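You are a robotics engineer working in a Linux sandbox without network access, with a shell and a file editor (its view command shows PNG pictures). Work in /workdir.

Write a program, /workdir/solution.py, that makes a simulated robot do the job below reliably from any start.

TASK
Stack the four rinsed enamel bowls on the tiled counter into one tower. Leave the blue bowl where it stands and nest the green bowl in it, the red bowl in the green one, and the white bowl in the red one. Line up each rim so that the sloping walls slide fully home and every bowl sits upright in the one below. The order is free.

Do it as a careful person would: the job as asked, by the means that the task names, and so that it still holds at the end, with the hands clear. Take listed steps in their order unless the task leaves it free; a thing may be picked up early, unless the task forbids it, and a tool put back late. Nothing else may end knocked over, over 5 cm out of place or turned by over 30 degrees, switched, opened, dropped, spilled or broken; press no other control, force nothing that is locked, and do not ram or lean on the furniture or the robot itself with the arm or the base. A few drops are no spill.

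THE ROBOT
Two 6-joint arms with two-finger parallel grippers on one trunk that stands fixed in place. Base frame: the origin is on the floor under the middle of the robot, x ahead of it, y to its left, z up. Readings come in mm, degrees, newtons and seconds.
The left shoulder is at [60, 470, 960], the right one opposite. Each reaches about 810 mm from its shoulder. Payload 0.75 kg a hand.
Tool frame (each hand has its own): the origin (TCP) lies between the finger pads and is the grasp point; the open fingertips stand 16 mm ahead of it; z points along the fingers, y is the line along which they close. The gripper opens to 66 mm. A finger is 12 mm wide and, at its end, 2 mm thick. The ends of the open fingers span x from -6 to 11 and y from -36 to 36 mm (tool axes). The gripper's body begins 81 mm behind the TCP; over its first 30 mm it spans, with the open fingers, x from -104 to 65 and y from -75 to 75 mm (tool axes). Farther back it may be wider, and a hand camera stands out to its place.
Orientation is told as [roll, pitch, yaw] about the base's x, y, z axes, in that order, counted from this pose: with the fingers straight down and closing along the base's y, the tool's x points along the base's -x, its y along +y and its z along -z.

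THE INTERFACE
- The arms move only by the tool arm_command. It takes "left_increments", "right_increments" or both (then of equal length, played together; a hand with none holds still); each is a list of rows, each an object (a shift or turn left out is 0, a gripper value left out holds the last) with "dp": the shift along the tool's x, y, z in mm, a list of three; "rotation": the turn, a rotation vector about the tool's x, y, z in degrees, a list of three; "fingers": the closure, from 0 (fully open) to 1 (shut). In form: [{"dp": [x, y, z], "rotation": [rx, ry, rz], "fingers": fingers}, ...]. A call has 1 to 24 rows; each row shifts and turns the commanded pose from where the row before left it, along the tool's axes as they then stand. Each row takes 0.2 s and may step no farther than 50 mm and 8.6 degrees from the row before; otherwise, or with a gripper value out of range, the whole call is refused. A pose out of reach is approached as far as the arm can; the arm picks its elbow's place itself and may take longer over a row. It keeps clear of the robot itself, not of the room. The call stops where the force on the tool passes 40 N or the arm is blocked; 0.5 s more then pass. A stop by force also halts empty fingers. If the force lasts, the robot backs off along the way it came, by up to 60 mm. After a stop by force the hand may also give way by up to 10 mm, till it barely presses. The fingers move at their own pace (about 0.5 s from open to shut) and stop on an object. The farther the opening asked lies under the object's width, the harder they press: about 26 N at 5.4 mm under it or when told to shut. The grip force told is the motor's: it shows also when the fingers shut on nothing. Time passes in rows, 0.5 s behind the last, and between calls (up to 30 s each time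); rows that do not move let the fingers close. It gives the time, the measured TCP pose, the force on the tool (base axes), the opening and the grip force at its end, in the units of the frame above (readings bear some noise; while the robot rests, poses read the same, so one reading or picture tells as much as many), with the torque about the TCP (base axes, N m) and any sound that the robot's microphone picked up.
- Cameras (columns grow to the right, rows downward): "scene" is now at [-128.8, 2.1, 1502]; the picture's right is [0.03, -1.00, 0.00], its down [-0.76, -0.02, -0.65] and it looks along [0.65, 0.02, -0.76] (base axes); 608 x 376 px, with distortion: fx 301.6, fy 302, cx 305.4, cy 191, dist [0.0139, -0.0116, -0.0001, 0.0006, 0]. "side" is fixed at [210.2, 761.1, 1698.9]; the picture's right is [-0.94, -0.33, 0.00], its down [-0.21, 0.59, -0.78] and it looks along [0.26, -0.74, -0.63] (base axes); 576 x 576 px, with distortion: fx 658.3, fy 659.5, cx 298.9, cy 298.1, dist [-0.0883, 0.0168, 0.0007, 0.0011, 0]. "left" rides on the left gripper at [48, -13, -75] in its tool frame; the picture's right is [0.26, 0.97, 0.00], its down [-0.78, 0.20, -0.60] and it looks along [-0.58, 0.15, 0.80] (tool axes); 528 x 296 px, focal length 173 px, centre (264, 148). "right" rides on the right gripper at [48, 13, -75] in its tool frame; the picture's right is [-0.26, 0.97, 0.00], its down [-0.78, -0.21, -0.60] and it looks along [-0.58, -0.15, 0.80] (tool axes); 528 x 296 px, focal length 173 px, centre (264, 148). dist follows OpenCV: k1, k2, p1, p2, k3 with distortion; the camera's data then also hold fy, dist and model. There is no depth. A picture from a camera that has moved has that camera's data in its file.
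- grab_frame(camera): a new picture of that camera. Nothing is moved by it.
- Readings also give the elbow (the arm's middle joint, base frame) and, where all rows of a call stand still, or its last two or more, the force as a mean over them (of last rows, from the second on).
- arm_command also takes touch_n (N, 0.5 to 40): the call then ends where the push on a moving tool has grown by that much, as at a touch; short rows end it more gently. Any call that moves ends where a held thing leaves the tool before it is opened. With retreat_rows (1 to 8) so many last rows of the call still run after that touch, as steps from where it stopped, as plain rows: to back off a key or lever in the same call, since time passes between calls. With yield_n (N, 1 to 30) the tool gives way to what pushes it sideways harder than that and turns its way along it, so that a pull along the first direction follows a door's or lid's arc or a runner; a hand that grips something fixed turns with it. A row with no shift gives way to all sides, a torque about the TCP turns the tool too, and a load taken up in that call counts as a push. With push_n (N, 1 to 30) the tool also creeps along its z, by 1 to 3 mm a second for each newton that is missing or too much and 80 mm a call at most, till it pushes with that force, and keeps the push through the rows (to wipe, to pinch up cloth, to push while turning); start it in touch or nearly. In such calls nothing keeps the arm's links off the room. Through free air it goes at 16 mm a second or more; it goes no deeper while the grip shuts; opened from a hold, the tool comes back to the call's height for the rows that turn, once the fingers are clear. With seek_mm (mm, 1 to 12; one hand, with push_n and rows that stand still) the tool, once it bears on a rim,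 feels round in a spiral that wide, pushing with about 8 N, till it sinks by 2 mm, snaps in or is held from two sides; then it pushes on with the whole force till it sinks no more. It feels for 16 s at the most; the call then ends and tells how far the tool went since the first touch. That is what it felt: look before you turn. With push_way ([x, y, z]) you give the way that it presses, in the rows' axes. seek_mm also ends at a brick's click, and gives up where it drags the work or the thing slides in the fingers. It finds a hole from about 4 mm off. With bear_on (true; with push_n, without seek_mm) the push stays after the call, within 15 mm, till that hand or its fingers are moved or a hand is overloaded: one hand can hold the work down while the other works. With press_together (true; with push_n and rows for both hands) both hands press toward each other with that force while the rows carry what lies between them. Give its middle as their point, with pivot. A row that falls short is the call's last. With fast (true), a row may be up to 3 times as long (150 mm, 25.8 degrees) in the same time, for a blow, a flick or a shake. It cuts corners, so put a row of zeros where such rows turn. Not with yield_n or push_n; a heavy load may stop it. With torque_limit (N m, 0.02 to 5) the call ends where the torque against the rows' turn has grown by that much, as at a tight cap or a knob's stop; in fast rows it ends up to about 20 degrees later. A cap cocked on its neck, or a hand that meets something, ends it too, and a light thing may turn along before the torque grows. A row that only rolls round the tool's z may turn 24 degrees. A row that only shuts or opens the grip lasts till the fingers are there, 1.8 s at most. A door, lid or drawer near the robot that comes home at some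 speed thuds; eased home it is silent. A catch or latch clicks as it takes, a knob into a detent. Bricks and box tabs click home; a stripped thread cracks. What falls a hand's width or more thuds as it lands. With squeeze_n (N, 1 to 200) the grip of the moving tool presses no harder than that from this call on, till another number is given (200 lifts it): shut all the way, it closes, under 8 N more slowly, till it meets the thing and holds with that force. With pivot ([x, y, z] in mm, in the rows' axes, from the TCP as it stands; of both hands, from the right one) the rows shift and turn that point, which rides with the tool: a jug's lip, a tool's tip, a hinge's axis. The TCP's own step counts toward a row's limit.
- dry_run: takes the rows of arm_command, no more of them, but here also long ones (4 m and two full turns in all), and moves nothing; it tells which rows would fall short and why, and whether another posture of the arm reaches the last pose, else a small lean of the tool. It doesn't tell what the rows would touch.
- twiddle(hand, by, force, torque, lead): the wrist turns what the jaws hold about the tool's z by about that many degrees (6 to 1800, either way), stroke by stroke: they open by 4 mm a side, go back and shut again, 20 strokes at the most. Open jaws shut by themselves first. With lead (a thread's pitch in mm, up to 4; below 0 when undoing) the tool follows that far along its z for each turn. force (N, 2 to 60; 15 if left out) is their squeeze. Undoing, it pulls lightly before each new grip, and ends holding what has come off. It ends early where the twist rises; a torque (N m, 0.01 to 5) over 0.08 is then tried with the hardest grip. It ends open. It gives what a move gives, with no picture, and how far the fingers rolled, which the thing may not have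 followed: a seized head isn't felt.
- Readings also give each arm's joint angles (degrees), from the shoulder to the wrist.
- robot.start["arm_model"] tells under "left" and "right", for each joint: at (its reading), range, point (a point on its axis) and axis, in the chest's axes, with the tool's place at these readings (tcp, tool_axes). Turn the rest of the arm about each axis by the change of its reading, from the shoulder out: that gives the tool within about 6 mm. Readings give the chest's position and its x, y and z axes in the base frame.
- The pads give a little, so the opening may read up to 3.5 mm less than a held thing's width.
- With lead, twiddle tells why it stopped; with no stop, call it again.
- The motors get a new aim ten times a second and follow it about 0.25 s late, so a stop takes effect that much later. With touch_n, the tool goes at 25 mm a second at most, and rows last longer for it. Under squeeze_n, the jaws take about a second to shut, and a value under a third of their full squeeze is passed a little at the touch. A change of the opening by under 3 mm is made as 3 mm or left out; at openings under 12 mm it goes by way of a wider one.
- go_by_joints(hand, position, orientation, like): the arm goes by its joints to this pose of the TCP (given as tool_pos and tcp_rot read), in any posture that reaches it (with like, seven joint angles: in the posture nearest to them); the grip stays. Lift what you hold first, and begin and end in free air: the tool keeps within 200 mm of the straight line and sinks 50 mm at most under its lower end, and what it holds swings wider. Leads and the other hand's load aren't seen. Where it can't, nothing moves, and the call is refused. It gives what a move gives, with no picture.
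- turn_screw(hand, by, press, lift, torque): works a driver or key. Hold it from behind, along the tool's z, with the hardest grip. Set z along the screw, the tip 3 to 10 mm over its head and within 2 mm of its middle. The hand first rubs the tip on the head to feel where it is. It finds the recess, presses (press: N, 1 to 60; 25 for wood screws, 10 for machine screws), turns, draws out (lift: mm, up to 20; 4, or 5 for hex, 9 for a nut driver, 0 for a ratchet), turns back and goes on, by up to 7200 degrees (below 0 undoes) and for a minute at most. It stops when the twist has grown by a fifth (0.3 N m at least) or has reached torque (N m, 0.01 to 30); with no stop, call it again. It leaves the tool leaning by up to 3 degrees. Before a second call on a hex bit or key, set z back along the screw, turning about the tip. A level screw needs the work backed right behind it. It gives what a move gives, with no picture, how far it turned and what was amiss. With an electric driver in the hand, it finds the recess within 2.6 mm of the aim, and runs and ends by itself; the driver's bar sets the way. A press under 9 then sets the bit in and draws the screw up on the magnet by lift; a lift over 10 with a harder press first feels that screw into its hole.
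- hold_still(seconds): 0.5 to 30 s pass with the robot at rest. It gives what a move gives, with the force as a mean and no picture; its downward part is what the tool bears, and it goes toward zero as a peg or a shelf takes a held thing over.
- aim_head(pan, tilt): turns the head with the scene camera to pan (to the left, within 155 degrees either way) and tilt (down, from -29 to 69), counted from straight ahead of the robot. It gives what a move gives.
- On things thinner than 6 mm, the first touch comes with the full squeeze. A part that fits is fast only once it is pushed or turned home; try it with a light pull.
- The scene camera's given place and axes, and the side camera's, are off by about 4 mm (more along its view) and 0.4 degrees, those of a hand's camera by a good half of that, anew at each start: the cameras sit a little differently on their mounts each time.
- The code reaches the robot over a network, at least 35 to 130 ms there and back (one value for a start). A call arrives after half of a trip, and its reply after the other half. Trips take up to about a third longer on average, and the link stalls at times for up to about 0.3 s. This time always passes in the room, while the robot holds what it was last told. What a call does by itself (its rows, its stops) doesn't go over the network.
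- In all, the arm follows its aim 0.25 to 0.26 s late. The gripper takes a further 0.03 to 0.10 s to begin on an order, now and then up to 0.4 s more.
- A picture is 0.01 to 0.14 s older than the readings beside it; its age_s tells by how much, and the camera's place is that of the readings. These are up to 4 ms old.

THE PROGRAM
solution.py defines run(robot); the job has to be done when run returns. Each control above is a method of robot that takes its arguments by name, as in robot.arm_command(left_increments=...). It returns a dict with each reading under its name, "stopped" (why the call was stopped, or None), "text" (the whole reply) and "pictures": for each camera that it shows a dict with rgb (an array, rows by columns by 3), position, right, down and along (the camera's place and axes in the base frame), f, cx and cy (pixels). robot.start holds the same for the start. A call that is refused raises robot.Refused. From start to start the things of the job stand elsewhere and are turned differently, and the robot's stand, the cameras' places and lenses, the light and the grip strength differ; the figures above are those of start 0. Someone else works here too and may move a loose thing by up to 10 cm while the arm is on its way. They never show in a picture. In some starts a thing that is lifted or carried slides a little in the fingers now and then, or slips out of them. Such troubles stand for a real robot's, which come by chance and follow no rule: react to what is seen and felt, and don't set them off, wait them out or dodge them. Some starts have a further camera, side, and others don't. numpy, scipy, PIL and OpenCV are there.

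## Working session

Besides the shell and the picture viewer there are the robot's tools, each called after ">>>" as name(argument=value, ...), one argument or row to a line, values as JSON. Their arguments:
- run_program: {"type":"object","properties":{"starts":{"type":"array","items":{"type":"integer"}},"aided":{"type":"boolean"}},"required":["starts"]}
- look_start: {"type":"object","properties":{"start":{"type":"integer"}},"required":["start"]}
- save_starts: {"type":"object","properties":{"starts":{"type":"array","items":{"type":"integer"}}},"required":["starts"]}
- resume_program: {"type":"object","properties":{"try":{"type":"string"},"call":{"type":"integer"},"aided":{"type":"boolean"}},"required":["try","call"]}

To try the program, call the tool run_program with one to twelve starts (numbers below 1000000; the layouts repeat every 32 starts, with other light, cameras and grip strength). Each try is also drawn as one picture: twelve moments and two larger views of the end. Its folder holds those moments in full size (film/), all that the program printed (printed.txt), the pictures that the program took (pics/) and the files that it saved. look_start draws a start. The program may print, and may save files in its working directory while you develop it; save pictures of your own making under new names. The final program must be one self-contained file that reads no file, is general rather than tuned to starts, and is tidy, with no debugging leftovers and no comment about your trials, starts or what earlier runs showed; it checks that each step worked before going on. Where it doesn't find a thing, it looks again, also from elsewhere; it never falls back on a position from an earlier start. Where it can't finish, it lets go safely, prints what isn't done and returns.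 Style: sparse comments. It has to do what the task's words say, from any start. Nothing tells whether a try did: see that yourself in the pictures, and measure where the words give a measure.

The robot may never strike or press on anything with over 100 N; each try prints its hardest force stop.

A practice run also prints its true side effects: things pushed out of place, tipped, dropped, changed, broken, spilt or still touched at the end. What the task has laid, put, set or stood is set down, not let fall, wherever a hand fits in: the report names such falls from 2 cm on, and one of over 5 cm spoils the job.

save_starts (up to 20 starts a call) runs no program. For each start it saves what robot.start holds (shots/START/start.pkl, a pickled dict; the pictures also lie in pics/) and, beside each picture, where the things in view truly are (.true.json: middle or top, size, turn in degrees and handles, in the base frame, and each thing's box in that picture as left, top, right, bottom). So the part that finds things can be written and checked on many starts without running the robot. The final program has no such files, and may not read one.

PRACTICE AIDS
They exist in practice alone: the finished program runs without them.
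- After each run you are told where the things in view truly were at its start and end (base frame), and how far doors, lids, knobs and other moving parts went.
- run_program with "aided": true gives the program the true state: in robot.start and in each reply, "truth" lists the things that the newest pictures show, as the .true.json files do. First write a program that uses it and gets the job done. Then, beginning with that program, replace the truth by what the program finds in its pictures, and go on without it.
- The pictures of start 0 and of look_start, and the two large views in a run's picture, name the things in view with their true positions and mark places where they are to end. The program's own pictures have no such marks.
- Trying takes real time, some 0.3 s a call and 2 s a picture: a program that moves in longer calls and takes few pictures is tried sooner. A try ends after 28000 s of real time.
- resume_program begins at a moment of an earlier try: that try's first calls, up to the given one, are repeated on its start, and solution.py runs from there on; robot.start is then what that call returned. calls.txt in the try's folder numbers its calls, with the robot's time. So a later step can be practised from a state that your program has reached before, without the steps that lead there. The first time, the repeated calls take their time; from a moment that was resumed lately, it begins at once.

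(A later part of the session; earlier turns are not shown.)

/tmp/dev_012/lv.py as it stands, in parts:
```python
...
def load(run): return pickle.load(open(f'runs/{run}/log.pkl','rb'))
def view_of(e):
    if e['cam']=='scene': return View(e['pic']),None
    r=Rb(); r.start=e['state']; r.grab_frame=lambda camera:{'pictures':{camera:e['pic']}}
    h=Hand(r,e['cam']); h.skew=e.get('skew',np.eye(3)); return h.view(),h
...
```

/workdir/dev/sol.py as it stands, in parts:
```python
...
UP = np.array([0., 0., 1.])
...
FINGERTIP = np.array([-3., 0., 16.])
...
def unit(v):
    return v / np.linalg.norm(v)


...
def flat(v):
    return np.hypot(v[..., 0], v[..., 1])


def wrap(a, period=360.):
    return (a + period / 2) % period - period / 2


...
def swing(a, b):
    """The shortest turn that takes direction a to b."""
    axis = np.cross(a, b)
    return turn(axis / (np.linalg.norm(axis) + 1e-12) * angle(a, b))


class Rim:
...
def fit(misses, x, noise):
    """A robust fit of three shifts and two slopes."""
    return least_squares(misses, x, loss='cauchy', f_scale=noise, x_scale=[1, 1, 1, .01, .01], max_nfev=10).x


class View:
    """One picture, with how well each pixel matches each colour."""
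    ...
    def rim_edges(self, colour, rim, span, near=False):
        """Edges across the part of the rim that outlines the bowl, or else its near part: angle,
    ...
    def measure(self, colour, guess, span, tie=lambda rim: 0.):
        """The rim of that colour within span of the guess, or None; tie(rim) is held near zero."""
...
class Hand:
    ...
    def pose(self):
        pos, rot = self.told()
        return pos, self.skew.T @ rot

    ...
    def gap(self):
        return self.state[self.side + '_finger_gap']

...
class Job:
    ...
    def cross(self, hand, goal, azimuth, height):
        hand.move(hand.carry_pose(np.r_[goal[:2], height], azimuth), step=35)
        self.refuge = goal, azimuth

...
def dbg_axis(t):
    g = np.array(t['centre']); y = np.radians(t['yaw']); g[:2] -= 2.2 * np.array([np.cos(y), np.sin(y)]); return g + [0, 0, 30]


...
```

View /workdir/v.png

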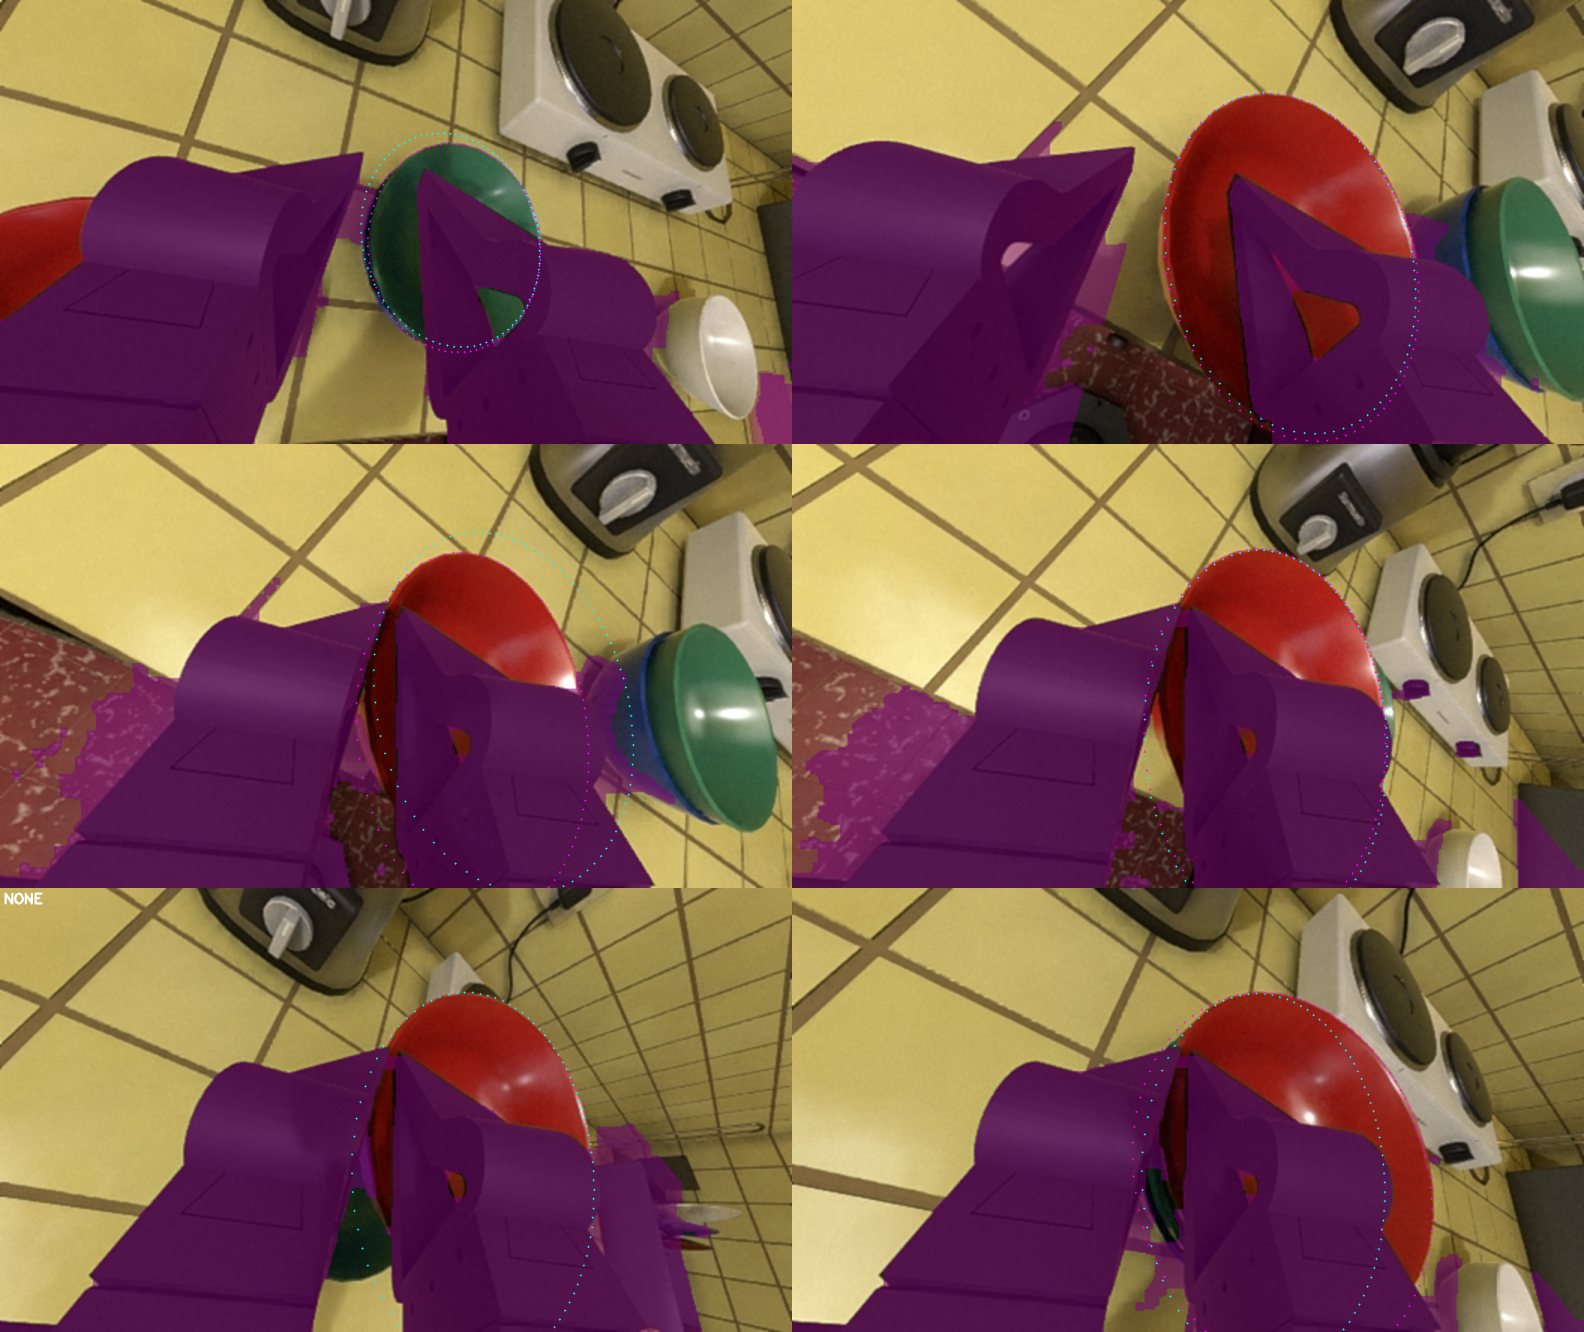

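```bash
cd /workdir && cat dev/t_cons.py; python - <<'E'
import sys; sys.path.insert(0,'dev')
from lv import *
L=load('015_start6')
for i in (31,32,35,38):
    for t in L[i]['truth']:
        if 'bowl' in t['name']: print(i,{k:v for k,v in t.items() if k!='box'})
print(L[32]['pic'].keys())
E
```

```text
import sys,glob; sys.path.insert(0,'dev')
from lv import *
from multiprocessing import Pool
def one(run):
    L=load(run); out=[]; line=[]; last=None; D=[]
    for i,e in enumerate(L):
        if 'guess' not in e or e['rim'] is None: continue
        v,h=view_of(e); pos,rot=h.pose(); g=Rim(*e['guess'])
        if e['span']!=25:
            if line: out.append(' '.join(line))
            line=[]; last=None; pre=e; continue
        if h.gap()>4.2: continue
        if last is not None: g=Rim(pos+rot@last.centre,rot@last.normal)
        kept=(lambda rim: rim.centre@rot[:,1]) if last is not None else (lambda rim:(rim.centre-pos-rot@FINGERTIP)@rim.normal)
        r=v.measure(e['colour'],g,25,lambda rim:kept(rim)-kept(g))
        if r is None: line.append('%d:NONE'%i); continue
        last=Rim(rot.T@(r.centre-pos),rot.T@r.normal)
        tip=pos+rot@FINGERTIP-r.centre; t=unit(np.cross(r.normal,rot[:,1])); t*=np.sign(t@rot[:,2])
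        line.append('%d%s(%.0f,%.0f,%.0f)'%(i,e['colour'][0],tip@t,-tip@r.normal,abs(last.centre[1])))
    out.append(' '.join(line)); return run,out
with Pool(2) as P:
    for run,out in P.map(one,[p.split('/')[1] for a in sys.argv[1:] for p in sorted(glob.glob(f'runs/{a}*/log.pkl'))]): print(run,' | '.join(out))
31 {'name': 'enamel bowl', 'centre': [642.0, 33.0, 967.0], 'size': [145.0, 148.0, 61.0], 'yaw': 38.0, 'tilt': 2, 'foot_top_z': [934.0, 1000.0]}
31 {'name': 'enamel bowl', 'top': [640.0, 31.0, 924.0], 'size': [64.0, 64.0], 'yaw': -162.0}
31 {'name': 'enamel bowl', 'centre': [556.0, 216.0, 951.0], 'size': [145.0, 148.0, 61.0], 'yaw': 10.0, 'tilt': 0, 'foot_top_z': [920.0, 981.0]}
31 {'name': 'enamel bowl', 'top': [641.0, 32.0, 941.0], 'size': [64.0, 64.0], 'yaw': 38.0}
31 {'name': 'enamel bowl', 'centre': [575.0, -403.0, 951.0], 'size': [145.0, 148.0, 61.0], 'yaw': 176.0, 'tilt': 0, 'foot_top_z': [920.0, 981.0]}
31 {'name': 'enamel bowl', 'top': [554.0, 216.0, 924.0], 'size': [64.0, 64.0], 'yaw': 10.0}
31 {'name': 'enamel bowl', 'centre': [638.0, 30.0, 951.0], 'size': [145.0, 148.0, 61.0], 'yaw': -162.0, 'tilt': 0, 'foot_top_z': [920.0, 981.0]}
32 {'name': 'enamel bowl', 'centre': [642.0, 33.0, 967.0], 'size': [145.0, 148.0, 61.0], 'yaw': 38.0, 'tilt': 2, 'foot_top_z': [934.0, 1000.0]}
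32 {'name': 'enamel bowl', 'top': [640.0, 31.0, 924.0], 'size': [64.0, 64.0], 'yaw': -162.0}
32 {'name': 'enamel bowl', 'centre': [553.0, 218.0, 958.0], 'size': [145.0, 148.0, 61.0], 'yaw': 8.0, 'tilt': 6, 'foot_top_z': [919.0, 998.0]}
32 {'name': 'enamel bowl', 'top': [641.0, 32.0, 941.0], 'size': [64.0, 64.0], 'yaw': 38.0}
32 {'name': 'enamel bowl', 'centre': [575.0, -403.0, 951.0], 'size': [145.0, 148.0, 61.0], 'yaw': 176.0, 'tilt': 0, 'foot_top_z': [920.0, 981.0]}
32 {'name': 'enamel bowl', 'top': [550.0, 220.0, 932.0], 'size': [64.0, 64.0], 'yaw': 8.0}
32 {'name': 'enamel bowl', 'centre': [638.0, 30.0, 951.0], 'size': [145.0, 148.0, 61.0], 'yaw': -162.0, 'tilt': 0, 'foot_top_z': [920.0, 981.0]}
35 {'name': 'enamel bowl', 'centre': [642.0, 33.0, 967.0], 'size': [145.0, 148.0, 61.0], 'yaw': 38.0, 'tilt': 2, 'foot_top_z': [934.0, 1000.0]}
35 {'name': 'enamel bowl', 'top': [640.0, 31.0, 924.0], 'size': [64.0, 64.0], 'yaw': -162.0}
35 {'name': 'enamel bowl', 'centre': [571.0, 192.0, 1037.0], 'size': [145.0, 148.0, 61.0], 'yaw': 7.0, 'tilt': 3, 'foot_top_z': [1001.0, 1074.0]}
35 {'name': 'enamel bowl', 'top': [641.0, 32.0, 941.0], 'size': [64.0, 64.0], 'yaw': 38.0}
35 {'name': 'enamel bowl', 'centre': [575.0, -403.0, 951.0], 'size': [145.0, 148.0, 61.0], 'yaw': 176.0, 'tilt': 0, 'foot_top_z': [920.0, 981.0]}
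35 {'name': 'enamel bowl', 'top': [568.0, 191.0, 1011.0], 'size': [64.0, 64.0], 'yaw': 7.0}
35 {'name': 'enamel bowl', 'centre': [638.0, 30.0, 951.0], 'size': [145.0, 148.0, 61.0], 'yaw': -162.0, 'tilt': 0, 'foot_top_z': [920.0, 981.0]}
38 {'name': 'enamel bowl', 'centre': [653.0, 27.0, 966.0], 'size': [145.0, 148.0, 61.0], 'yaw': 36.0, 'tilt': 0, 'foot_top_z': [935.0, 996.0]}
38 {'name': 'enamel bowl', 'top': [652.0, 26.0, 924.0], 'size': [64.0, 64.0], 'yaw': -164.0}
38 {'name': 'enamel bowl', 'centre': [654.0, 21.0, 988.0], 'size': [145.0, 148.0, 61.0], 'yaw': -4.0, 'tilt': 10, 'foot_top_z': [944.0, 1032.0]}
38 {'name': 'enamel bowl', 'top': [652.0, 25.0, 939.0], 'size': [64.0, 64.0], 'yaw': 36.0}
38 {'name': 'enamel bowl', 'centre': [575.0, -403.0, 951.0], 'size': [145.0, 148.0, 61.0], 'yaw': 176.0, 'tilt': 0, 'foot_top_z': [920.0, 981.0]}
38 {'name': 'enamel bowl', 'top': [652.0, 17.0, 962.0], 'size': [64.0, 64.0], 'yaw': -4.0}
38 {'name': 'enamel bowl', 'centre': [649.0, 25.0, 951.0], 'size': [145.0, 148.0, 61.0], 'yaw': -164.0, 'tilt': 0, 'foot_top_z': [920.0, 981.0]}
dict_keys(['position', 'right', 'down', 'along', 'f', 'cx', 'cy', 'age_s', 'rgb'])
```

```bash
cd /workdir && cat > dev/t_inh.py <<'E'
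import sys,glob; sys.path.insert(0,'dev')
from lv import *
import sol
from multiprocessing import Pool
def true_rim(e,near):
    C=[t for t in e['truth'] if 'bowl' in t['name'] and 'centre' in t]
    if not C: return None
    t=min(C,key=lambda t:np.linalg.norm((dbg_axis(t)-near-[0,0,6])*[1,1,2]))
    mid=dbg_axis(t)-[0,0,30]
    T=[u for u in e['truth'] if 'bowl' in u['name'] and 'top' in u and abs(wrap(u['yaw']-t['yaw'],40))<2.5 and np.linalg.norm(np.array(u['top'])-mid+[0,0,27])<14]
    if t['tilt']==0: n=UP
    elif not T: return None
    else:
        u=min(T,key=lambda u:np.linalg.norm(np.array(u['top'])-mid+[0,0,27])); d=(mid-u['top'])*[1,1,0]
        n=UP if flat(d)<1e-6 else np.sin(np.radians(t['tilt']))*unit(d)+np.cos(np.radians(t['tilt']))*UP
    return Rim(mid+30*n,n)
def refine(self, colour, start, spans, tie):
        frame = swing(UP, start.normal)
        def rim_at(x): return Rim(start.centre + x[:3], unit(frame @ [x[3], x[4], 1.]))
        def misses(x): return self.misses(rim_at(x), angles, edges, out)
        x = np.zeros(5)
        for span in spans:
            angles, edges, out, sure = self.rim_edges(colour, rim_at(x), span)
            if sure.sum() < 15: return None, 0.
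            weight = np.where(sure, 1., 0.6)
            x = fit(lambda x: np.r_[weight * misses(x), x[:3] / 25, x[3:] / 0.1, np.tile(tie(rim_at(x)),40)], x, max(span / 6, 0.8))
        miss = misses(x)
        agreed = angles[np.abs(miss) < 1.5]
        if len(agreed) < 20 or np.diff(np.r_[agreed, agreed[0] + 360]).max() > 260: return None, 0.
        rim = rim_at(x); rim.dbg = (angles, edges, miss)
        return rim, (weight * np.exp(-miss ** 2)).sum()
sol.View.refine=refine
def grip(rim,pos,rot):
    tip=pos+rot@FINGERTIP-rim.centre; depth=-tip@rim.normal; radial=tip+depth*rim.normal
    t=unit(np.cross(rim.normal,rot[:,1]))
    return np.array([depth, np.linalg.norm(radial)+0.23*(depth-13), radial@t])
def tie_for(mode,g,pos,rot,lifted):
    g0=grip(g,pos,rot)
    if mode=='old':
        kept=(lambda rim: rim.centre@rot[:,1]) if lifted else (lambda rim:(rim.centre-pos-rot@FINGERTIP)@rim.normal)
        return lambda rim: np.array([(kept(rim)-kept(g))/3])
    if mode=='free': return lambda rim: np.zeros(1)
    s=np.array(mode[1] if lifted else mode[0],float)
    if not lifted: g0[1]=mode[2] or g0[1]
    return lambda rim:(grip(rim,pos,rot)-g0)/s
MODES=eval(sys.argv[1])
def one(run):
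    L=load(run); out=[]
    last={}
    for i,e in enumerate(L):
        if 'guess' not in e: continue
        v,h=view_of(e); pos,rot=h.pose(); g=Rim(*e['guess'])
        if e['span']!=25:
            last={}; k=0; pre=None
            if e['rim'] is not None:
                c,n=e['rim']; T=true_rim(e,c); sk=swing(g.normal,n)
                if T: pre=pos+sk.T@(c-pos)-T.centre
            continue
        if h.gap()>4.2 or pre is None: continue
        k+=1
        if k>3: continue
        for m,mode in enumerate(MODES):
            l=last.get(m); gg=Rim(pos+rot@l.centre,rot@l.normal) if l else g
            r=v.measure(e['colour'],gg,25,tie_for(mode,gg,pos,rot,l is not None))
            T=true_rim(e,gg.centre)
            if r is None: out.append((m,run,i,k,None)); continue
            last[m]=Rim(rot.T@(r.centre-pos),rot.T@r.normal)
            if T is None: continue
            d=r.centre-T.centre-pre; t=unit(np.cross(UP,rot[:,1])); t*=np.sign(t@rot[:,2]); inw=unit((r.centre-pos)*[1,1,0]); inw=unit(inw-(inw@t)*t)
            dn=np.degrees(r.normal-T.normal)
            out.append((m,run,i,k,np.r_[d@t,d@inw,d[2],dn@t,dn@inw,r.support,grip(r,pos,rot),h.lean if 0 else np.degrees(np.arccos(-rot[2,2]))]))
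    return out
if __name__=='__main__':
  with Pool(2) as P: R=sum(P.map(one,[p.split('/')[1] for a in sys.argv[2:] for p in sorted(glob.glob(f'runs/{a}*/log.pkl'))]),[])
  pickle.dump(R,open('/tmp/inh.pkl','wb'))
  for pref in sys.argv[2:]:
    for m,mode in enumerate(MODES):
      for ks in ((1,),(2,3)):
        A=np.array([r[4] for r in R if r[0]==m and r[1].startswith(pref) and r[3] in ks and r[4] is not None]); none=sum(r[4] is None for r in R if r[0]==m and r[1].startswith(pref) and r[3] in ks)
        print(pref,str(mode)[:40].ljust(40),ks[0],'n',len(A),'none',none,'mean',A.mean(0)[:9],'sd',A.std(0)[[0,1,2,3,4,6,7,8]])
E
time python dev/t_inh.py "['free','old',((3,6,12),(9,3,9),69),((3,1e9,12),(9,3,9),0),((3,6,6),(6,3,4),69)]" 012 015
```

```text
012 free                                     1 n 23 none 0 mean [-0.   0.1  0.4 -0.1 -0.3 58.1 14.2 66.7  4.2] sd [1.4 1.  1.  1.  0.8 1.2 1.9 7.6]
012 free                                     2 n 39 none 0 mean [-1.1  0.5  0.3 -0.5 -0.3 56.2 13.7 67.4  5.2] sd [3.8 4.4 3.5 1.4 1.2 2.4 3.7 7.6]
012 old                                      1 n 23 none 0 mean [-0.1  0.   0.4 -0.1 -0.3 57.6 14.2 66.7  4.3] sd [1.3 1.  1.  1.  0.8 0.9 1.9 7.6]
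012 old                                      2 n 39 none 0 mean [-0.7 -0.   0.5 -0.3 -0.4 56.1 13.9 66.9  4.7] sd [2.4 2.8 2.5 1.2 1.2 1.9 2.  7.8]
012 ((3, 6, 12), (9, 3, 9), 69)              1 n 23 none 0 mean [ 0.1  0.2  0.5 -0.1 -0.2 56.7 14.2 66.8  4.2] sd [1.2 1.1 0.9 1.1 0.8 0.8 1.8 7.1]
012 ((3, 6, 12), (9, 3, 9), 69)              2 n 39 none 0 mean [-0.8 -0.   0.6 -0.3 -0.3 56.2 14.  66.9  4.8] sd [2.4 2.8 2.4 1.1 1.2 1.6 1.9 7.6]
012 ((3, 1000000000.0, 12), (9, 3, 9), 0)    1 n 23 none 0 mean [-0.1  0.   0.5 -0.2 -0.3 57.4 14.2 66.7  4.3] sd [1.3 1.  0.9 1.1 0.8 0.8 1.8 7.1]
012 ((3, 1000000000.0, 12), (9, 3, 9), 0)    2 n 39 none 0 mean [-0.8 -0.1  0.6 -0.3 -0.3 56.  14.  66.9  4.8] sd [2.4 2.8 2.4 1.2 1.2 1.7 2.  7.7]
012 ((3, 6, 6), (6, 3, 4), 69)               1 n 23 none 0 mean [ 0.3  0.3  0.4 -0.  -0.2 55.7 14.2 66.9  4. ] sd [1.3 1.1 0.9 1.2 0.8 0.8 1.8 6.8]
012 ((3, 6, 6), (6, 3, 4), 69)               2 n 39 none 0 mean [-0.9 -0.   0.7 -0.4 -0.3 55.  14.1 66.9  4.8] sd [2.4 2.8 2.4 1.1 1.2 1.5 1.9 7.4]
015 free                                     1 n 14 none 0 mean [ 1.4  0.7  0.1  0.5 -0.3 53.4 11.4 66.1  3.5] sd [3.  1.5 2.1 0.7 1.4 2.3 1.8 7.6]
015 free                                     2 n 25 none 0 mean [ 3.3  1.8 -0.7  0.  -0.9 51.6  9.  66.3  1.2] sd [6.2 4.2 4.2 1.1 1.9 9.1 2.3 8.2]
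015 old                                      1 n 14 none 0 mean [-0.4 -0.2  1.4  0.3  0.3 51.4 13.3 65.6  5.4] sd [3.2 1.7 2.4 0.8 1.5 0.7 1.9 7.3]
015 old                                      2 n 25 none 0 mean [-0.  -0.2  1.6 -0.1  0.  50.5 12.6 65.6  4.5] sd [4.1 3.2 3.9 1.2 1.4 2.  1.8 8.1]
015 ((3, 6, 12), (9, 3, 9), 69)              1 n 14 none 0 mean [ 0.4  0.6  1.3  0.8  0.3 50.1 13.3 66.1  4.4] sd [1.4 0.8 2.2 1.7 1.5 0.8 1.7 6.1]
015 ((3, 6, 12), (9, 3, 9), 69)              2 n 25 none 0 mean [ 0.6  0.5  1.4  0.2  0.  49.2 12.4 65.9  3.7] sd [1.3 2.4 2.8 1.2 1.  1.7 1.6 6.2]
015 ((3, 1000000000.0, 12), (9, 3, 9), 0)    1 n 14 none 0 mean [-0.4 -0.1  1.5  0.4  0.3 50.9 13.3 65.6  5.3] sd [2.6 1.2 2.4 1.  1.4 0.8 1.8 6.7]
015 ((3, 1000000000.0, 12), (9, 3, 9), 0)    2 n 25 none 0 mean [-0.1 -0.1  1.6 -0.1  0.1 49.8 12.7 65.5  4.5] sd [2.6 2.6 3.1 1.1 1.  1.4 1.7 7. ]
015 ((3, 6, 6), (6, 3, 4), 69)               1 n 14 none 0 mean [ 0.5  0.6  1.3  0.9  0.3 49.4 13.3 66.1  4.4] sd [1.4 0.9 2.1 1.8 1.5 0.8 1.7 5.8]
015 ((3, 6, 6), (6, 3, 4), 69)               2 n 25 none 0 mean [ 0.6  0.5  1.6  0.3  0.1 48.4 12.6 65.9  3.7] sd [1.4 2.4 3.1 1.4 1.  1.4 1.7 5.9]
real	1m36.051s
user	3m7.546s
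sys	0m0.520s
```

```bash
cd /workdir && time python dev/t_inh.py "[((5,4,9),(5,4,9),66.5),((3,4,9),(9,4,9),66.5),((4,4,6),(4,4,6),66.5)]" 012 015 013; python - <<'E'
import pickle,numpy as np
np.set_printoptions(precision=1,suppress=True,linewidth=200)
R=pickle.load(open('/tmp/inh.pkl','rb'))
keys=sorted({(r[1],r[2]) for r in R if r[4] is None or np.abs(r[4][:3]).max()>6 or r[4][6]<9})
for k in keys:
    for r in R:
        if (r[1],r[2])==k: print(r[0],r[1],r[2],r[3],r[4])
E
grep -h -B2 "slid" runs/012*/notes.txt runs/015*/notes.txt | sed -E 's/ +/ /g' | cut -c1-170
```

```text
012 ((5, 4, 9), (5, 4, 9), 66.5)             1 n 23 none 0 mean [-0.1  0.   0.5 -0.3 -0.3 56.7 14.2 66.6  4.4] sd [1.4 1.3 1.  1.3 0.8 0.9 1.6 6.8]
012 ((5, 4, 9), (5, 4, 9), 66.5)             2 n 39 none 0 mean [-0.9 -0.1  0.6 -0.4 -0.3 55.6 14.  66.9  4.9] sd [2.4 2.8 2.4 1.2 1.1 1.4 1.9 7.6]
012 ((3, 4, 9), (9, 4, 9), 66.5)             1 n 23 none 0 mean [-0.1  0.   0.5 -0.3 -0.3 56.1 14.1 66.6  4.4] sd [1.3 1.3 0.9 1.3 0.9 0.8 1.6 6.8]
012 ((3, 4, 9), (9, 4, 9), 66.5)             2 n 39 none 0 mean [-0.9 -0.1  0.6 -0.3 -0.3 56.  13.9 66.9  4.8] sd [2.3 2.8 2.4 1.2 1.2 1.7 1.9 7.6]
012 ((4, 4, 6), (4, 4, 6), 66.5)             1 n 23 none 0 mean [-0.1  0.   0.5 -0.2 -0.3 55.4 14.1 66.6  4.4] sd [1.5 1.4 1.  1.4 0.9 0.9 1.5 6.6]
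012 ((4, 4, 6), (4, 4, 6), 66.5)             2 n 39 none 0 mean [-1.1 -0.1  0.7 -0.5 -0.2 54.6 14.2 66.8  5. ] sd [2.5 2.9 2.5 1.2 1.2 1.1 1.9 7.3]
015 ((5, 4, 9), (5, 4, 9), 66.5)             1 n 14 none 0 mean [ 0.3  0.4  1.3  0.7  0.3 50.1 13.1 65.9  4.6] sd [1.6 0.6 2.2 1.6 1.4 1.  1.5 6. ]
015 ((5, 4, 9), (5, 4, 9), 66.5)             2 n 25 none 0 mean [ 0.3  0.2  1.6  0.2  0.1 49.1 12.7 65.7  4.1] sd [1.6 2.3 3.1 1.2 1.  1.4 1.5 6.4]
015 ((3, 4, 9), (9, 4, 9), 66.5)             1 n 14 none 0 mean [ 0.2  0.3  1.4  0.7  0.3 49.7 13.3 65.9  4.7] sd [1.5 0.6 2.3 1.6 1.5 0.8 1.5 6.1]
015 ((3, 4, 9), (9, 4, 9), 66.5)             2 n 25 none 0 mean [ 0.4  0.2  1.4  0.1 -0.  49.6 12.4 65.7  4. ] sd [1.6 2.3 2.8 1.1 0.9 1.9 1.5 6.3]
015 ((4, 4, 6), (4, 4, 6), 66.5)             1 n 14 none 0 mean [ 0.4  0.5  1.3  0.8  0.3 49.  13.2 66.   4.5] sd [1.8 0.7 2.2 1.8 1.4 0.9 1.4 5.8]
015 ((4, 4, 6), (4, 4, 6), 66.5)             2 n 25 none 0 mean [ 0.3  0.2  1.7  0.3  0.1 48.6 12.8 65.8  4. ] sd [1.4 2.3 3.3 1.4 0.9 1.3 1.5 6.2]
013 ((5, 4, 9), (5, 4, 9), 66.5)             1 n 6 none 0 mean [ 0.3  1.   0.4  0.8  0.2 49.9 13.9 66.6  8.1] sd [0.8 1.  1.4 0.7 1.4 1.  0.5 3.5]
013 ((5, 4, 9), (5, 4, 9), 66.5)             2 n 9 none 0 mean [ 1.   1.1 -0.1  0.2  0.1 48.  13.5 66.8  8.6] sd [2.2 1.4 1.7 0.8 1.  1.  0.6 3.7]
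013 ((3, 4, 9), (9, 4, 9), 66.5)             1 n 6 none 0 mean [ 0.2  0.9  0.5  0.8  0.2 49.6 14.  66.6  8.2] sd [0.8 0.9 1.2 0.6 1.5 1.  0.5 3.5]
013 ((3, 4, 9), (9, 4, 9), 66.5)             2 n 9 none 0 mean [ 1.1  1.1 -0.1  0.2  0.  48.2 13.4 66.8  8.6] sd [2.2 1.4 1.6 0.8 1.  1.4 0.6 3.8]
013 ((4, 4, 6), (4, 4, 6), 66.5)             1 n 6 none 0 mean [ 0.3  1.   0.4  0.8  0.2 49.7 14.  66.6  8.2] sd [0.8 1.  1.3 0.6 1.5 1.  0.5 3.4]
013 ((4, 4, 6), (4, 4, 6), 66.5)             2 n 9 none 0 mean [ 1.1  1.1 -0.1  0.2  0.1 47.6 13.5 66.8  8.6] sd [2.4 1.5 1.7 0.8 1.  1.1 0.7 3.6]
0 012_start1 21 2 [-4.2  1.1 -4.9  3.2 -1.7 34.7 12.3 68.1 -6.  41.2]
1 012_start1 21 2 [-4.2  1.  -5.1  3.3 -2.  34.8 11.7 67.9 -6.  41.2]
2 012_start1 21 2 [-7.2  0.1 -3.7  0.1 -2.  44.9 12.9 67.1 -2.7 41.2]
0 012_start14 19 3 [  2.   -6.9  -2.1  -1.9  -0.9  42.9  14.   68.8 -13.   35. ]
1 012_start14 19 3 [  2.   -6.9  -2.3  -1.8  -1.   43.1  13.8  68.8 -13.1  35. ]
2 012_start14 19 3 [  0.8  -7.3  -1.9  -2.6  -0.8  37.2  14.3  68.2 -11.8  35. ]
0 012_start22 26 3 [-1.3  4.3  7.8 -1.7 -1.  59.7  9.9 67.7  7.  61.4]
1 012_start22 26 3 [-1.1  4.3  7.6 -1.7 -1.2 62.4  9.5 67.6  6.9 61.4]
2 012_start22 26 3 [-3.2  4.1  9.  -1.7  0.8 44.9 13.8 68.2  8.6 61.4]
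0 012_start3 20 3 [-8.3  1.7 -2.   1.6 -0.3 53.7 15.3 64.5  5.9 50.8]
1 012_start3 20 3 [-8.2  1.7 -2.   1.6 -0.3 53.6 15.3 64.6  5.9 50.8]
2 012_start3 20 3 [-8.3  1.7 -2.   1.5 -0.3 53.7 15.3 64.5  5.9 50.8]
0 012_start6 15 2 [-2.   1.1  6.   1.8 -2.2 53.2 15.3 68.  12.4 62.5]
1 012_start6 15 2 [-2.   1.2  6.1  1.8 -2.1 53.6 15.4 68.  12.4 62.5]
2 012_start6 15 2 [-1.9  1.1  6.   1.9 -2.3 52.5 15.1 67.9 12.2 62.5]
0 013_start3 24 3 [ 6.2  4.  -3.4 -0.4 -0.1 43.1 12.9 66.7 13.9 48.1]
1 013_start3 24 3 [ 6.2  3.9 -3.4 -0.4 -0.2 43.5 12.9 66.7 14.  48.1]
2 013_start3 24 3 [ 6.4  4.1 -3.4 -0.2 -0.1 42.6 12.9 66.8 13.7 48.1]
0 015_start14 19 3 [-3.   6.3  0.2 -0.3  0.7 57.  13.  64.9 -8.4 34.2]
1 015_start14 19 3 [-3.1  6.3  0.3 -0.3  0.8 56.1 13.1 64.8 -8.3 34.2]
2 015_start14 19 3 [-3.2  6.2  0.4 -0.4  0.8 56.1 13.2 64.8 -8.2 34.2]
0 015_start2 16 3 [ 0.1 -0.4  6.  -1.7 -0.5 45.8 12.7 66.4  4.1 56.4]
1 015_start2 16 3 [ 0.5 -0.2  5.5 -1.8 -0.6 47.  12.  66.4  3.7 56.4]
2 015_start2 16 3 [ 0.1 -0.4  6.2 -1.6 -0.4 44.6 12.9 66.4  4.1 56.4]
0 015_start6 32 1 [-2.5  0.8  8.9  5.9  4.3 30.9 11.2 66.5 10.5 53.1]
1 015_start6 32 1 [-2.7  0.8  9.3  6.1  4.4 30.4 11.7 66.6 10.7 53.1]
2 015_start6 32 1 [-1.8  1.2  9.1  6.5  4.2 29.4 11.4 66.8  9.7 53.1]
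0 015_start6 34 2 [-3.7 -0.7  9.1  2.9  2.2 31.1 10.3 65.9 12.6 55.6]
1 015_start6 34 2 [-3.1 -0.4  7.6  2.   1.8 33.8  8.6 65.6 12.2 55.6]
2 015_start6 34 2 [-2.3  0.3  9.6  4.1  2.3 28.8 10.8 66.7 11.  55.6]
0 015_start6 35 3 [-3.1 -0.7 10.3  0.5  2.8 30.8  9.7 65.1 13.4 52.2]
1 015_start6 35 3 [-2.4 -0.9  8.3 -0.5  1.8 36.1  6.8 64.3 12.8 52.2]
2 015_start6 35 3 [-1.5  0.5 11.7  2.6  2.5 30.1 10.4 66.2 11.4 52.2]
 76.7 tower check 0.00
 79.2 look 21 red vs guess [ 17.6 15.2 -10.9] n [1.1 9. ] sup 35 tipdepth 3.6 gap 3.2 | vs true [ 24.3 13.7 -17.6] tilt 5 yaw 7.0
 79.2 TROUBLE the red bowl slid in the fingers
--
127.6 tower check 0.00
131.2 look 35 white vs guess [ 1.9 -0.2 -10.4] n [2. 0.3] sup 77 tipdepth 3.8 gap 3.0 | vs true [ 3.1 -1.3 2.5] tilt 3 yaw 29.0
131.2 TROUBLE the white bowl slid in the fingers
--
143.1 tower check 0.00
146.7 look 41 white vs guess [ 2.6 0.6 -10.5] n [1.6 0.7] sup 56 tipdepth 6.6 gap 3.2 | vs true [ 2.8 -3.3 -9.8] tilt 3 yaw 34.0
146.7 TROUBLE the white bowl slid in the fingers
--
117.9 tower check 0.00
122.1 look 34 white vs guess [ 3.7 0.9 -6.9] n [-2.3 -2.7] sup 47 tipdepth 3.7 gap 3.0 | vs true [12.5 -3.9 -8. ] tilt 2 yaw 6.0
122.1 TROUBLE the white bowl slid in the fingers
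real	1m20.994s
user	2m27.543s
sys	0m0.560s
```

```bash
cd /workdir && time python dev/t_inh.py "[((12,4,9),(12,4,9),66.5),((30,4,9),(30,4,9),66.5),((30,3,6),(30,3,6),66.5)]" 012 015 013; python - <<'E'
import pickle,numpy as np
np.set_printoptions(precision=1,suppress=True,linewidth=200)
R=pickle.load(open('/tmp/inh.pkl','rb'))
keys=sorted({(r[1],r[2]) for r in R if r[4] is None or np.abs(r[4][:3]).max()>7 or r[4][6]<9})
for k in keys:
    for r in R:
        if (r[1],r[2])==k: print(r[0],r[1],r[2],r[3],r[4])
E
```

```text
012 ((12, 4, 9), (12, 4, 9), 66.5)           1 n 23 none 0 mean [-0.1 -0.   0.5 -0.2 -0.3 57.  14.1 66.6  4.4] sd [1.4 1.3 1.  1.3 0.8 0.9 1.6 6.9]
012 ((12, 4, 9), (12, 4, 9), 66.5)           2 n 39 none 0 mean [-0.9 -0.1  0.6 -0.4 -0.3 56.3 13.9 66.8  4.9] sd [2.4 2.8 2.4 1.1 1.2 1.7 1.9 7.5]
012 ((30, 4, 9), (30, 4, 9), 66.5)           1 n 23 none 0 mean [-0.2 -0.   0.5 -0.3 -0.3 57.  14.1 66.6  4.4] sd [1.4 1.3 1.  1.3 0.8 1.  1.6 6.9]
012 ((30, 4, 9), (30, 4, 9), 66.5)           2 n 39 none 0 mean [-0.9 -0.1  0.6 -0.4 -0.4 56.3 13.9 66.8  4.9] sd [2.4 2.8 2.4 1.1 1.2 1.8 1.9 7.5]
012 ((30, 3, 6), (30, 3, 6), 66.5)           1 n 23 none 0 mean [-0.2 -0.1  0.5 -0.3 -0.3 54.6 14.1 66.5  4.5] sd [1.6 1.5 1.1 1.5 0.9 1.  1.4 6.5]
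012 ((30, 3, 6), (30, 3, 6), 66.5)           2 n 39 none 0 mean [-1.1 -0.1  0.5 -0.5 -0.4 55.5 13.8 66.7  5.1] sd [2.4 2.8 2.5 1.2 1.3 2.  1.8 7.1]
015 ((12, 4, 9), (12, 4, 9), 66.5)           1 n 14 none 0 mean [ 0.6  0.5  0.9  0.7  0.1 50.5 12.6 66.   4.2] sd [1.8 0.7 1.6 1.3 1.4 1.8 1.4 6. ]
015 ((12, 4, 9), (12, 4, 9), 66.5)           2 n 25 none 0 mean [ 0.8  0.4  1.   0.  -0.2 50.3 11.9 65.7  3.7] sd [1.4 2.3 2.4 1.1 0.8 3.1 1.4 6.1]
015 ((30, 4, 9), (30, 4, 9), 66.5)           1 n 14 none 0 mean [ 0.9  0.6  0.5  0.5 -0.  51.  12.1 66.   4. ] sd [2.1 0.8 1.  0.9 1.2 3.  1.3 5.9]
015 ((30, 4, 9), (30, 4, 9), 66.5)           2 n 25 none 0 mean [ 1.1  0.6  0.7 -0.  -0.3 50.5 11.4 65.7  3.3] sd [1.6 2.3 2.2 1.1 0.9 4.3 1.4 5.9]
015 ((30, 3, 6), (30, 3, 6), 66.5)           1 n 14 none 0 mean [ 0.8  0.6  0.7  0.6  0.1 50.1 12.3 66.   4.1] sd [2.2 0.9 1.2 1.  1.4 2.9 1.3 5.7]
015 ((30, 3, 6), (30, 3, 6), 66.5)           2 n 25 none 0 mean [ 0.8  0.4  1.  -0.  -0.2 50.  11.7 65.6  3.6] sd [1.9 2.3 2.4 1.  0.9 4.4 1.3 5.7]
013 ((12, 4, 9), (12, 4, 9), 66.5)           1 n 6 none 0 mean [ 0.7  1.2  0.   0.8 -0.  50.7 13.4 66.7  7.7] sd [0.9 1.2 1.8 0.6 1.4 1.2 0.4 3.5]
013 ((12, 4, 9), (12, 4, 9), 66.5)           2 n 9 none 0 mean [ 1.6  1.4 -0.5  0.2 -0.1 48.5 12.8 67.   8. ] sd [2.5 1.6 1.8 0.8 0.9 1.4 0.5 3.8]
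013 ((30, 4, 9), (30, 4, 9), 66.5)           1 n 6 none 0 mean [ 1.8  1.9 -1.   0.9 -0.4 51.5 11.8 67.   6.6] sd [2.3 2.4 3.6 0.8 1.8 3.8 0.7 3.1]
013 ((30, 4, 9), (30, 4, 9), 66.5)           2 n 9 none 0 mean [ 2.9  2.3  1.3  0.4 -1.4 49.  11.1 67.3  6.6] sd [4.3 2.9 6.  1.1 3.1 3.3 0.9 2.8]
013 ((30, 3, 6), (30, 3, 6), 66.5)           1 n 6 none 0 mean [ 1.8  1.8 -1.   0.9 -0.5 51.  11.8 66.9  6.6] sd [2.6 2.5 4.  0.8 2.  4.4 0.7 3.1]
013 ((30, 3, 6), (30, 3, 6), 66.5)           2 n 9 none 0 mean [ 3.   2.4  1.1  0.4 -1.5 48.4 10.8 67.3  6.5] sd [4.5 3.1 6.  1.  3.1 3.8 0.9 2.7]
0 012_start1 21 2 [-6.7  0.3 -3.8  0.4 -2.  45.2 12.8 67.3 -3.3 41.2]
1 012_start1 21 2 [-6.7  0.3 -3.8  0.4 -2.1 45.5 12.7 67.3 -3.3 41.2]
2 012_start1 21 2 [-7.6 -0.1 -3.6 -0.1 -2.  44.7 13.  67.  -2.4 41.2]
0 012_start14 19 3 [  2.   -6.9  -2.3  -1.8  -1.   43.   13.7  68.7 -13.1  35. ]
1 012_start14 19 3 [  2.   -6.9  -2.4  -1.8  -1.1  43.1  13.6  68.7 -13.   35. ]
2 012_start14 19 3 [-1.7 -7.1 -5.2 -3.3 -3.4 35.8  7.8 66.9 -9.1 35. ]
0 012_start22 5 2 [-3.  -2.   0.4 -2.  -1.6 46.9  8.6 64.1  3.8 38.1]
1 012_start22 5 2 [-2.8 -2.   0.1 -1.9 -1.9 47.2  8.  64.   3.6 38.1]
2 012_start22 5 2 [-2.3 -1.5  0.1 -1.6 -1.7 45.7  8.1 64.5  3.  38.1]
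0 012_start22 26 3 [-1.1  4.3  7.6 -1.7 -1.3 63.   9.4 67.6  6.9 61.4]
1 012_start22 26 3 [-1.   4.3  7.5 -1.7 -1.4 63.6  9.1 67.6  6.8 61.4]
2 012_start22 26 3 [-1.1  4.3  7.5 -1.8 -1.4 63.5  9.1 67.5  6.9 61.4]
0 012_start3 20 3 [-8.2  1.7 -2.1  1.6 -0.3 53.7 15.2 64.5  5.8 50.8]
1 012_start3 20 3 [-8.2  1.7 -2.1  1.6 -0.3 53.6 15.2 64.5  5.8 50.8]
2 012_start3 20 3 [-8.3  1.7 -2.   1.5 -0.3 53.5 15.3 64.6  6.  50.8]
0 013_start3 19 1 [ 0.8  3.  -3.7  1.4 -1.1 49.3 11.3 66.8 12.  43.7]
1 013_start3 19 1 [ 6.6  6.7 -8.9  2.1 -3.3 50.9  3.5 68.2  6.  43.7]
2 013_start3 19 1 [ 7.3  7.  -9.7  2.  -3.8 50.3  2.1 68.1  5.3 43.7]
0 013_start3 21 2 [ 3.1  2.4 -1.7  1.8 -0.1 49.7 13.5 67.2 13.1 44.8]
1 013_start3 21 2 [ 8.7  6.1 -5.7  2.9 -1.7 50.6  7.6 68.9  7.4 44.8]
2 013_start3 21 2 [ 9.5  6.5 -6.8  2.8 -2.2 47.7  5.9 68.9  6.5 44.8]
0 013_start3 24 3 [ 7.5  5.  -4.3 -0.2 -0.6 44.4 11.3 67.1 12.6 48.1]
1 013_start3 24 3 [12.2  8.4 17.3  0.7 -9.6 47.9  4.1 68.4  7.  48.1]
2 013_start3 24 3 [12.6  8.9 16.8  0.7 -9.8 47.3  3.3 68.5  6.5 48.1]
0 015_start22 15 2 [ 2.5  0.4 -1.2  1.3 -1.6 51.7  8.5 63.2  1.6 56.8]
1 015_start22 15 2 [ 3.9  1.  -2.   1.3 -2.1 52.4  6.9 63.4  0.3 56.8]
2 015_start22 15 2 [ 3.1  0.7 -1.6  1.3 -1.8 51.9  7.7 63.3  1.  56.8]
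0 015_start22 16 3 [ 0.5  0.7 -5.4 -0.6  0.9 46.3  9.8 63.2  3.6 59. ]
1 015_start22 16 3 [ 2.3  1.5 -5.9 -0.2  0.5 45.5  8.5 63.6  1.9 59. ]
2 015_start22 16 3 [ 2.2  1.4 -5.9 -0.3  0.5 45.1  8.5 63.6  1.9 59. ]
0 015_start22 26 1 [ 6.   0.8 -0.6  1.6  0.2 54.4 11.  64.2  7.2 52.2]
1 015_start22 26 1 [ 7.1  1.5 -1.   1.9  0.1 54.1 10.4 64.7  6.  52.2]
2 015_start22 26 1 [ 7.   1.7 -0.9  1.9  0.3 52.4 10.7 64.9  6.1 52.2]
0 015_start6 32 1 [-1.6  0.8  6.2  4.5  3.7 34.4  8.3 66.1  9.7 53.1]
1 015_start6 32 1 [ 0.3  0.9  2.1  2.5  2.5 39.3  3.3 65.5  8.2 53.1]
2 015_start6 32 1 [ 0.1  1.2  2.8  3.   2.8 37.9  4.4 65.9  8.3 53.1]
0 015_start6 34 2 [-1.3  0.4  4.3  0.6  0.8 42.4  4.4 65.2 10.8 55.6]
1 015_start6 34 2 [ 1.7  2.1  1.  -0.3 -0.6 45.7 -0.5 65.2  8.1 55.6]
2 015_start6 34 2 [ 1.7  2.1  1.3 -0.  -0.4 45.  -0.  65.4  8.  55.6]
0 015_start6 35 3 [ 0.7  1.   5.3 -0.7  0.5 40.   2.5 64.6  9.6 52.2]
1 015_start6 35 3 [ 3.6  2.6  2.2 -1.1 -0.8 43.5 -1.9 64.7  6.8 52.2]
2 015_start6 35 3 [ 2.9  2.3  3.  -1.  -0.4 42.  -0.8 64.8  7.5 52.2]
real	1m23.386s
user	2m28.973s
sys	0m0.427s
```

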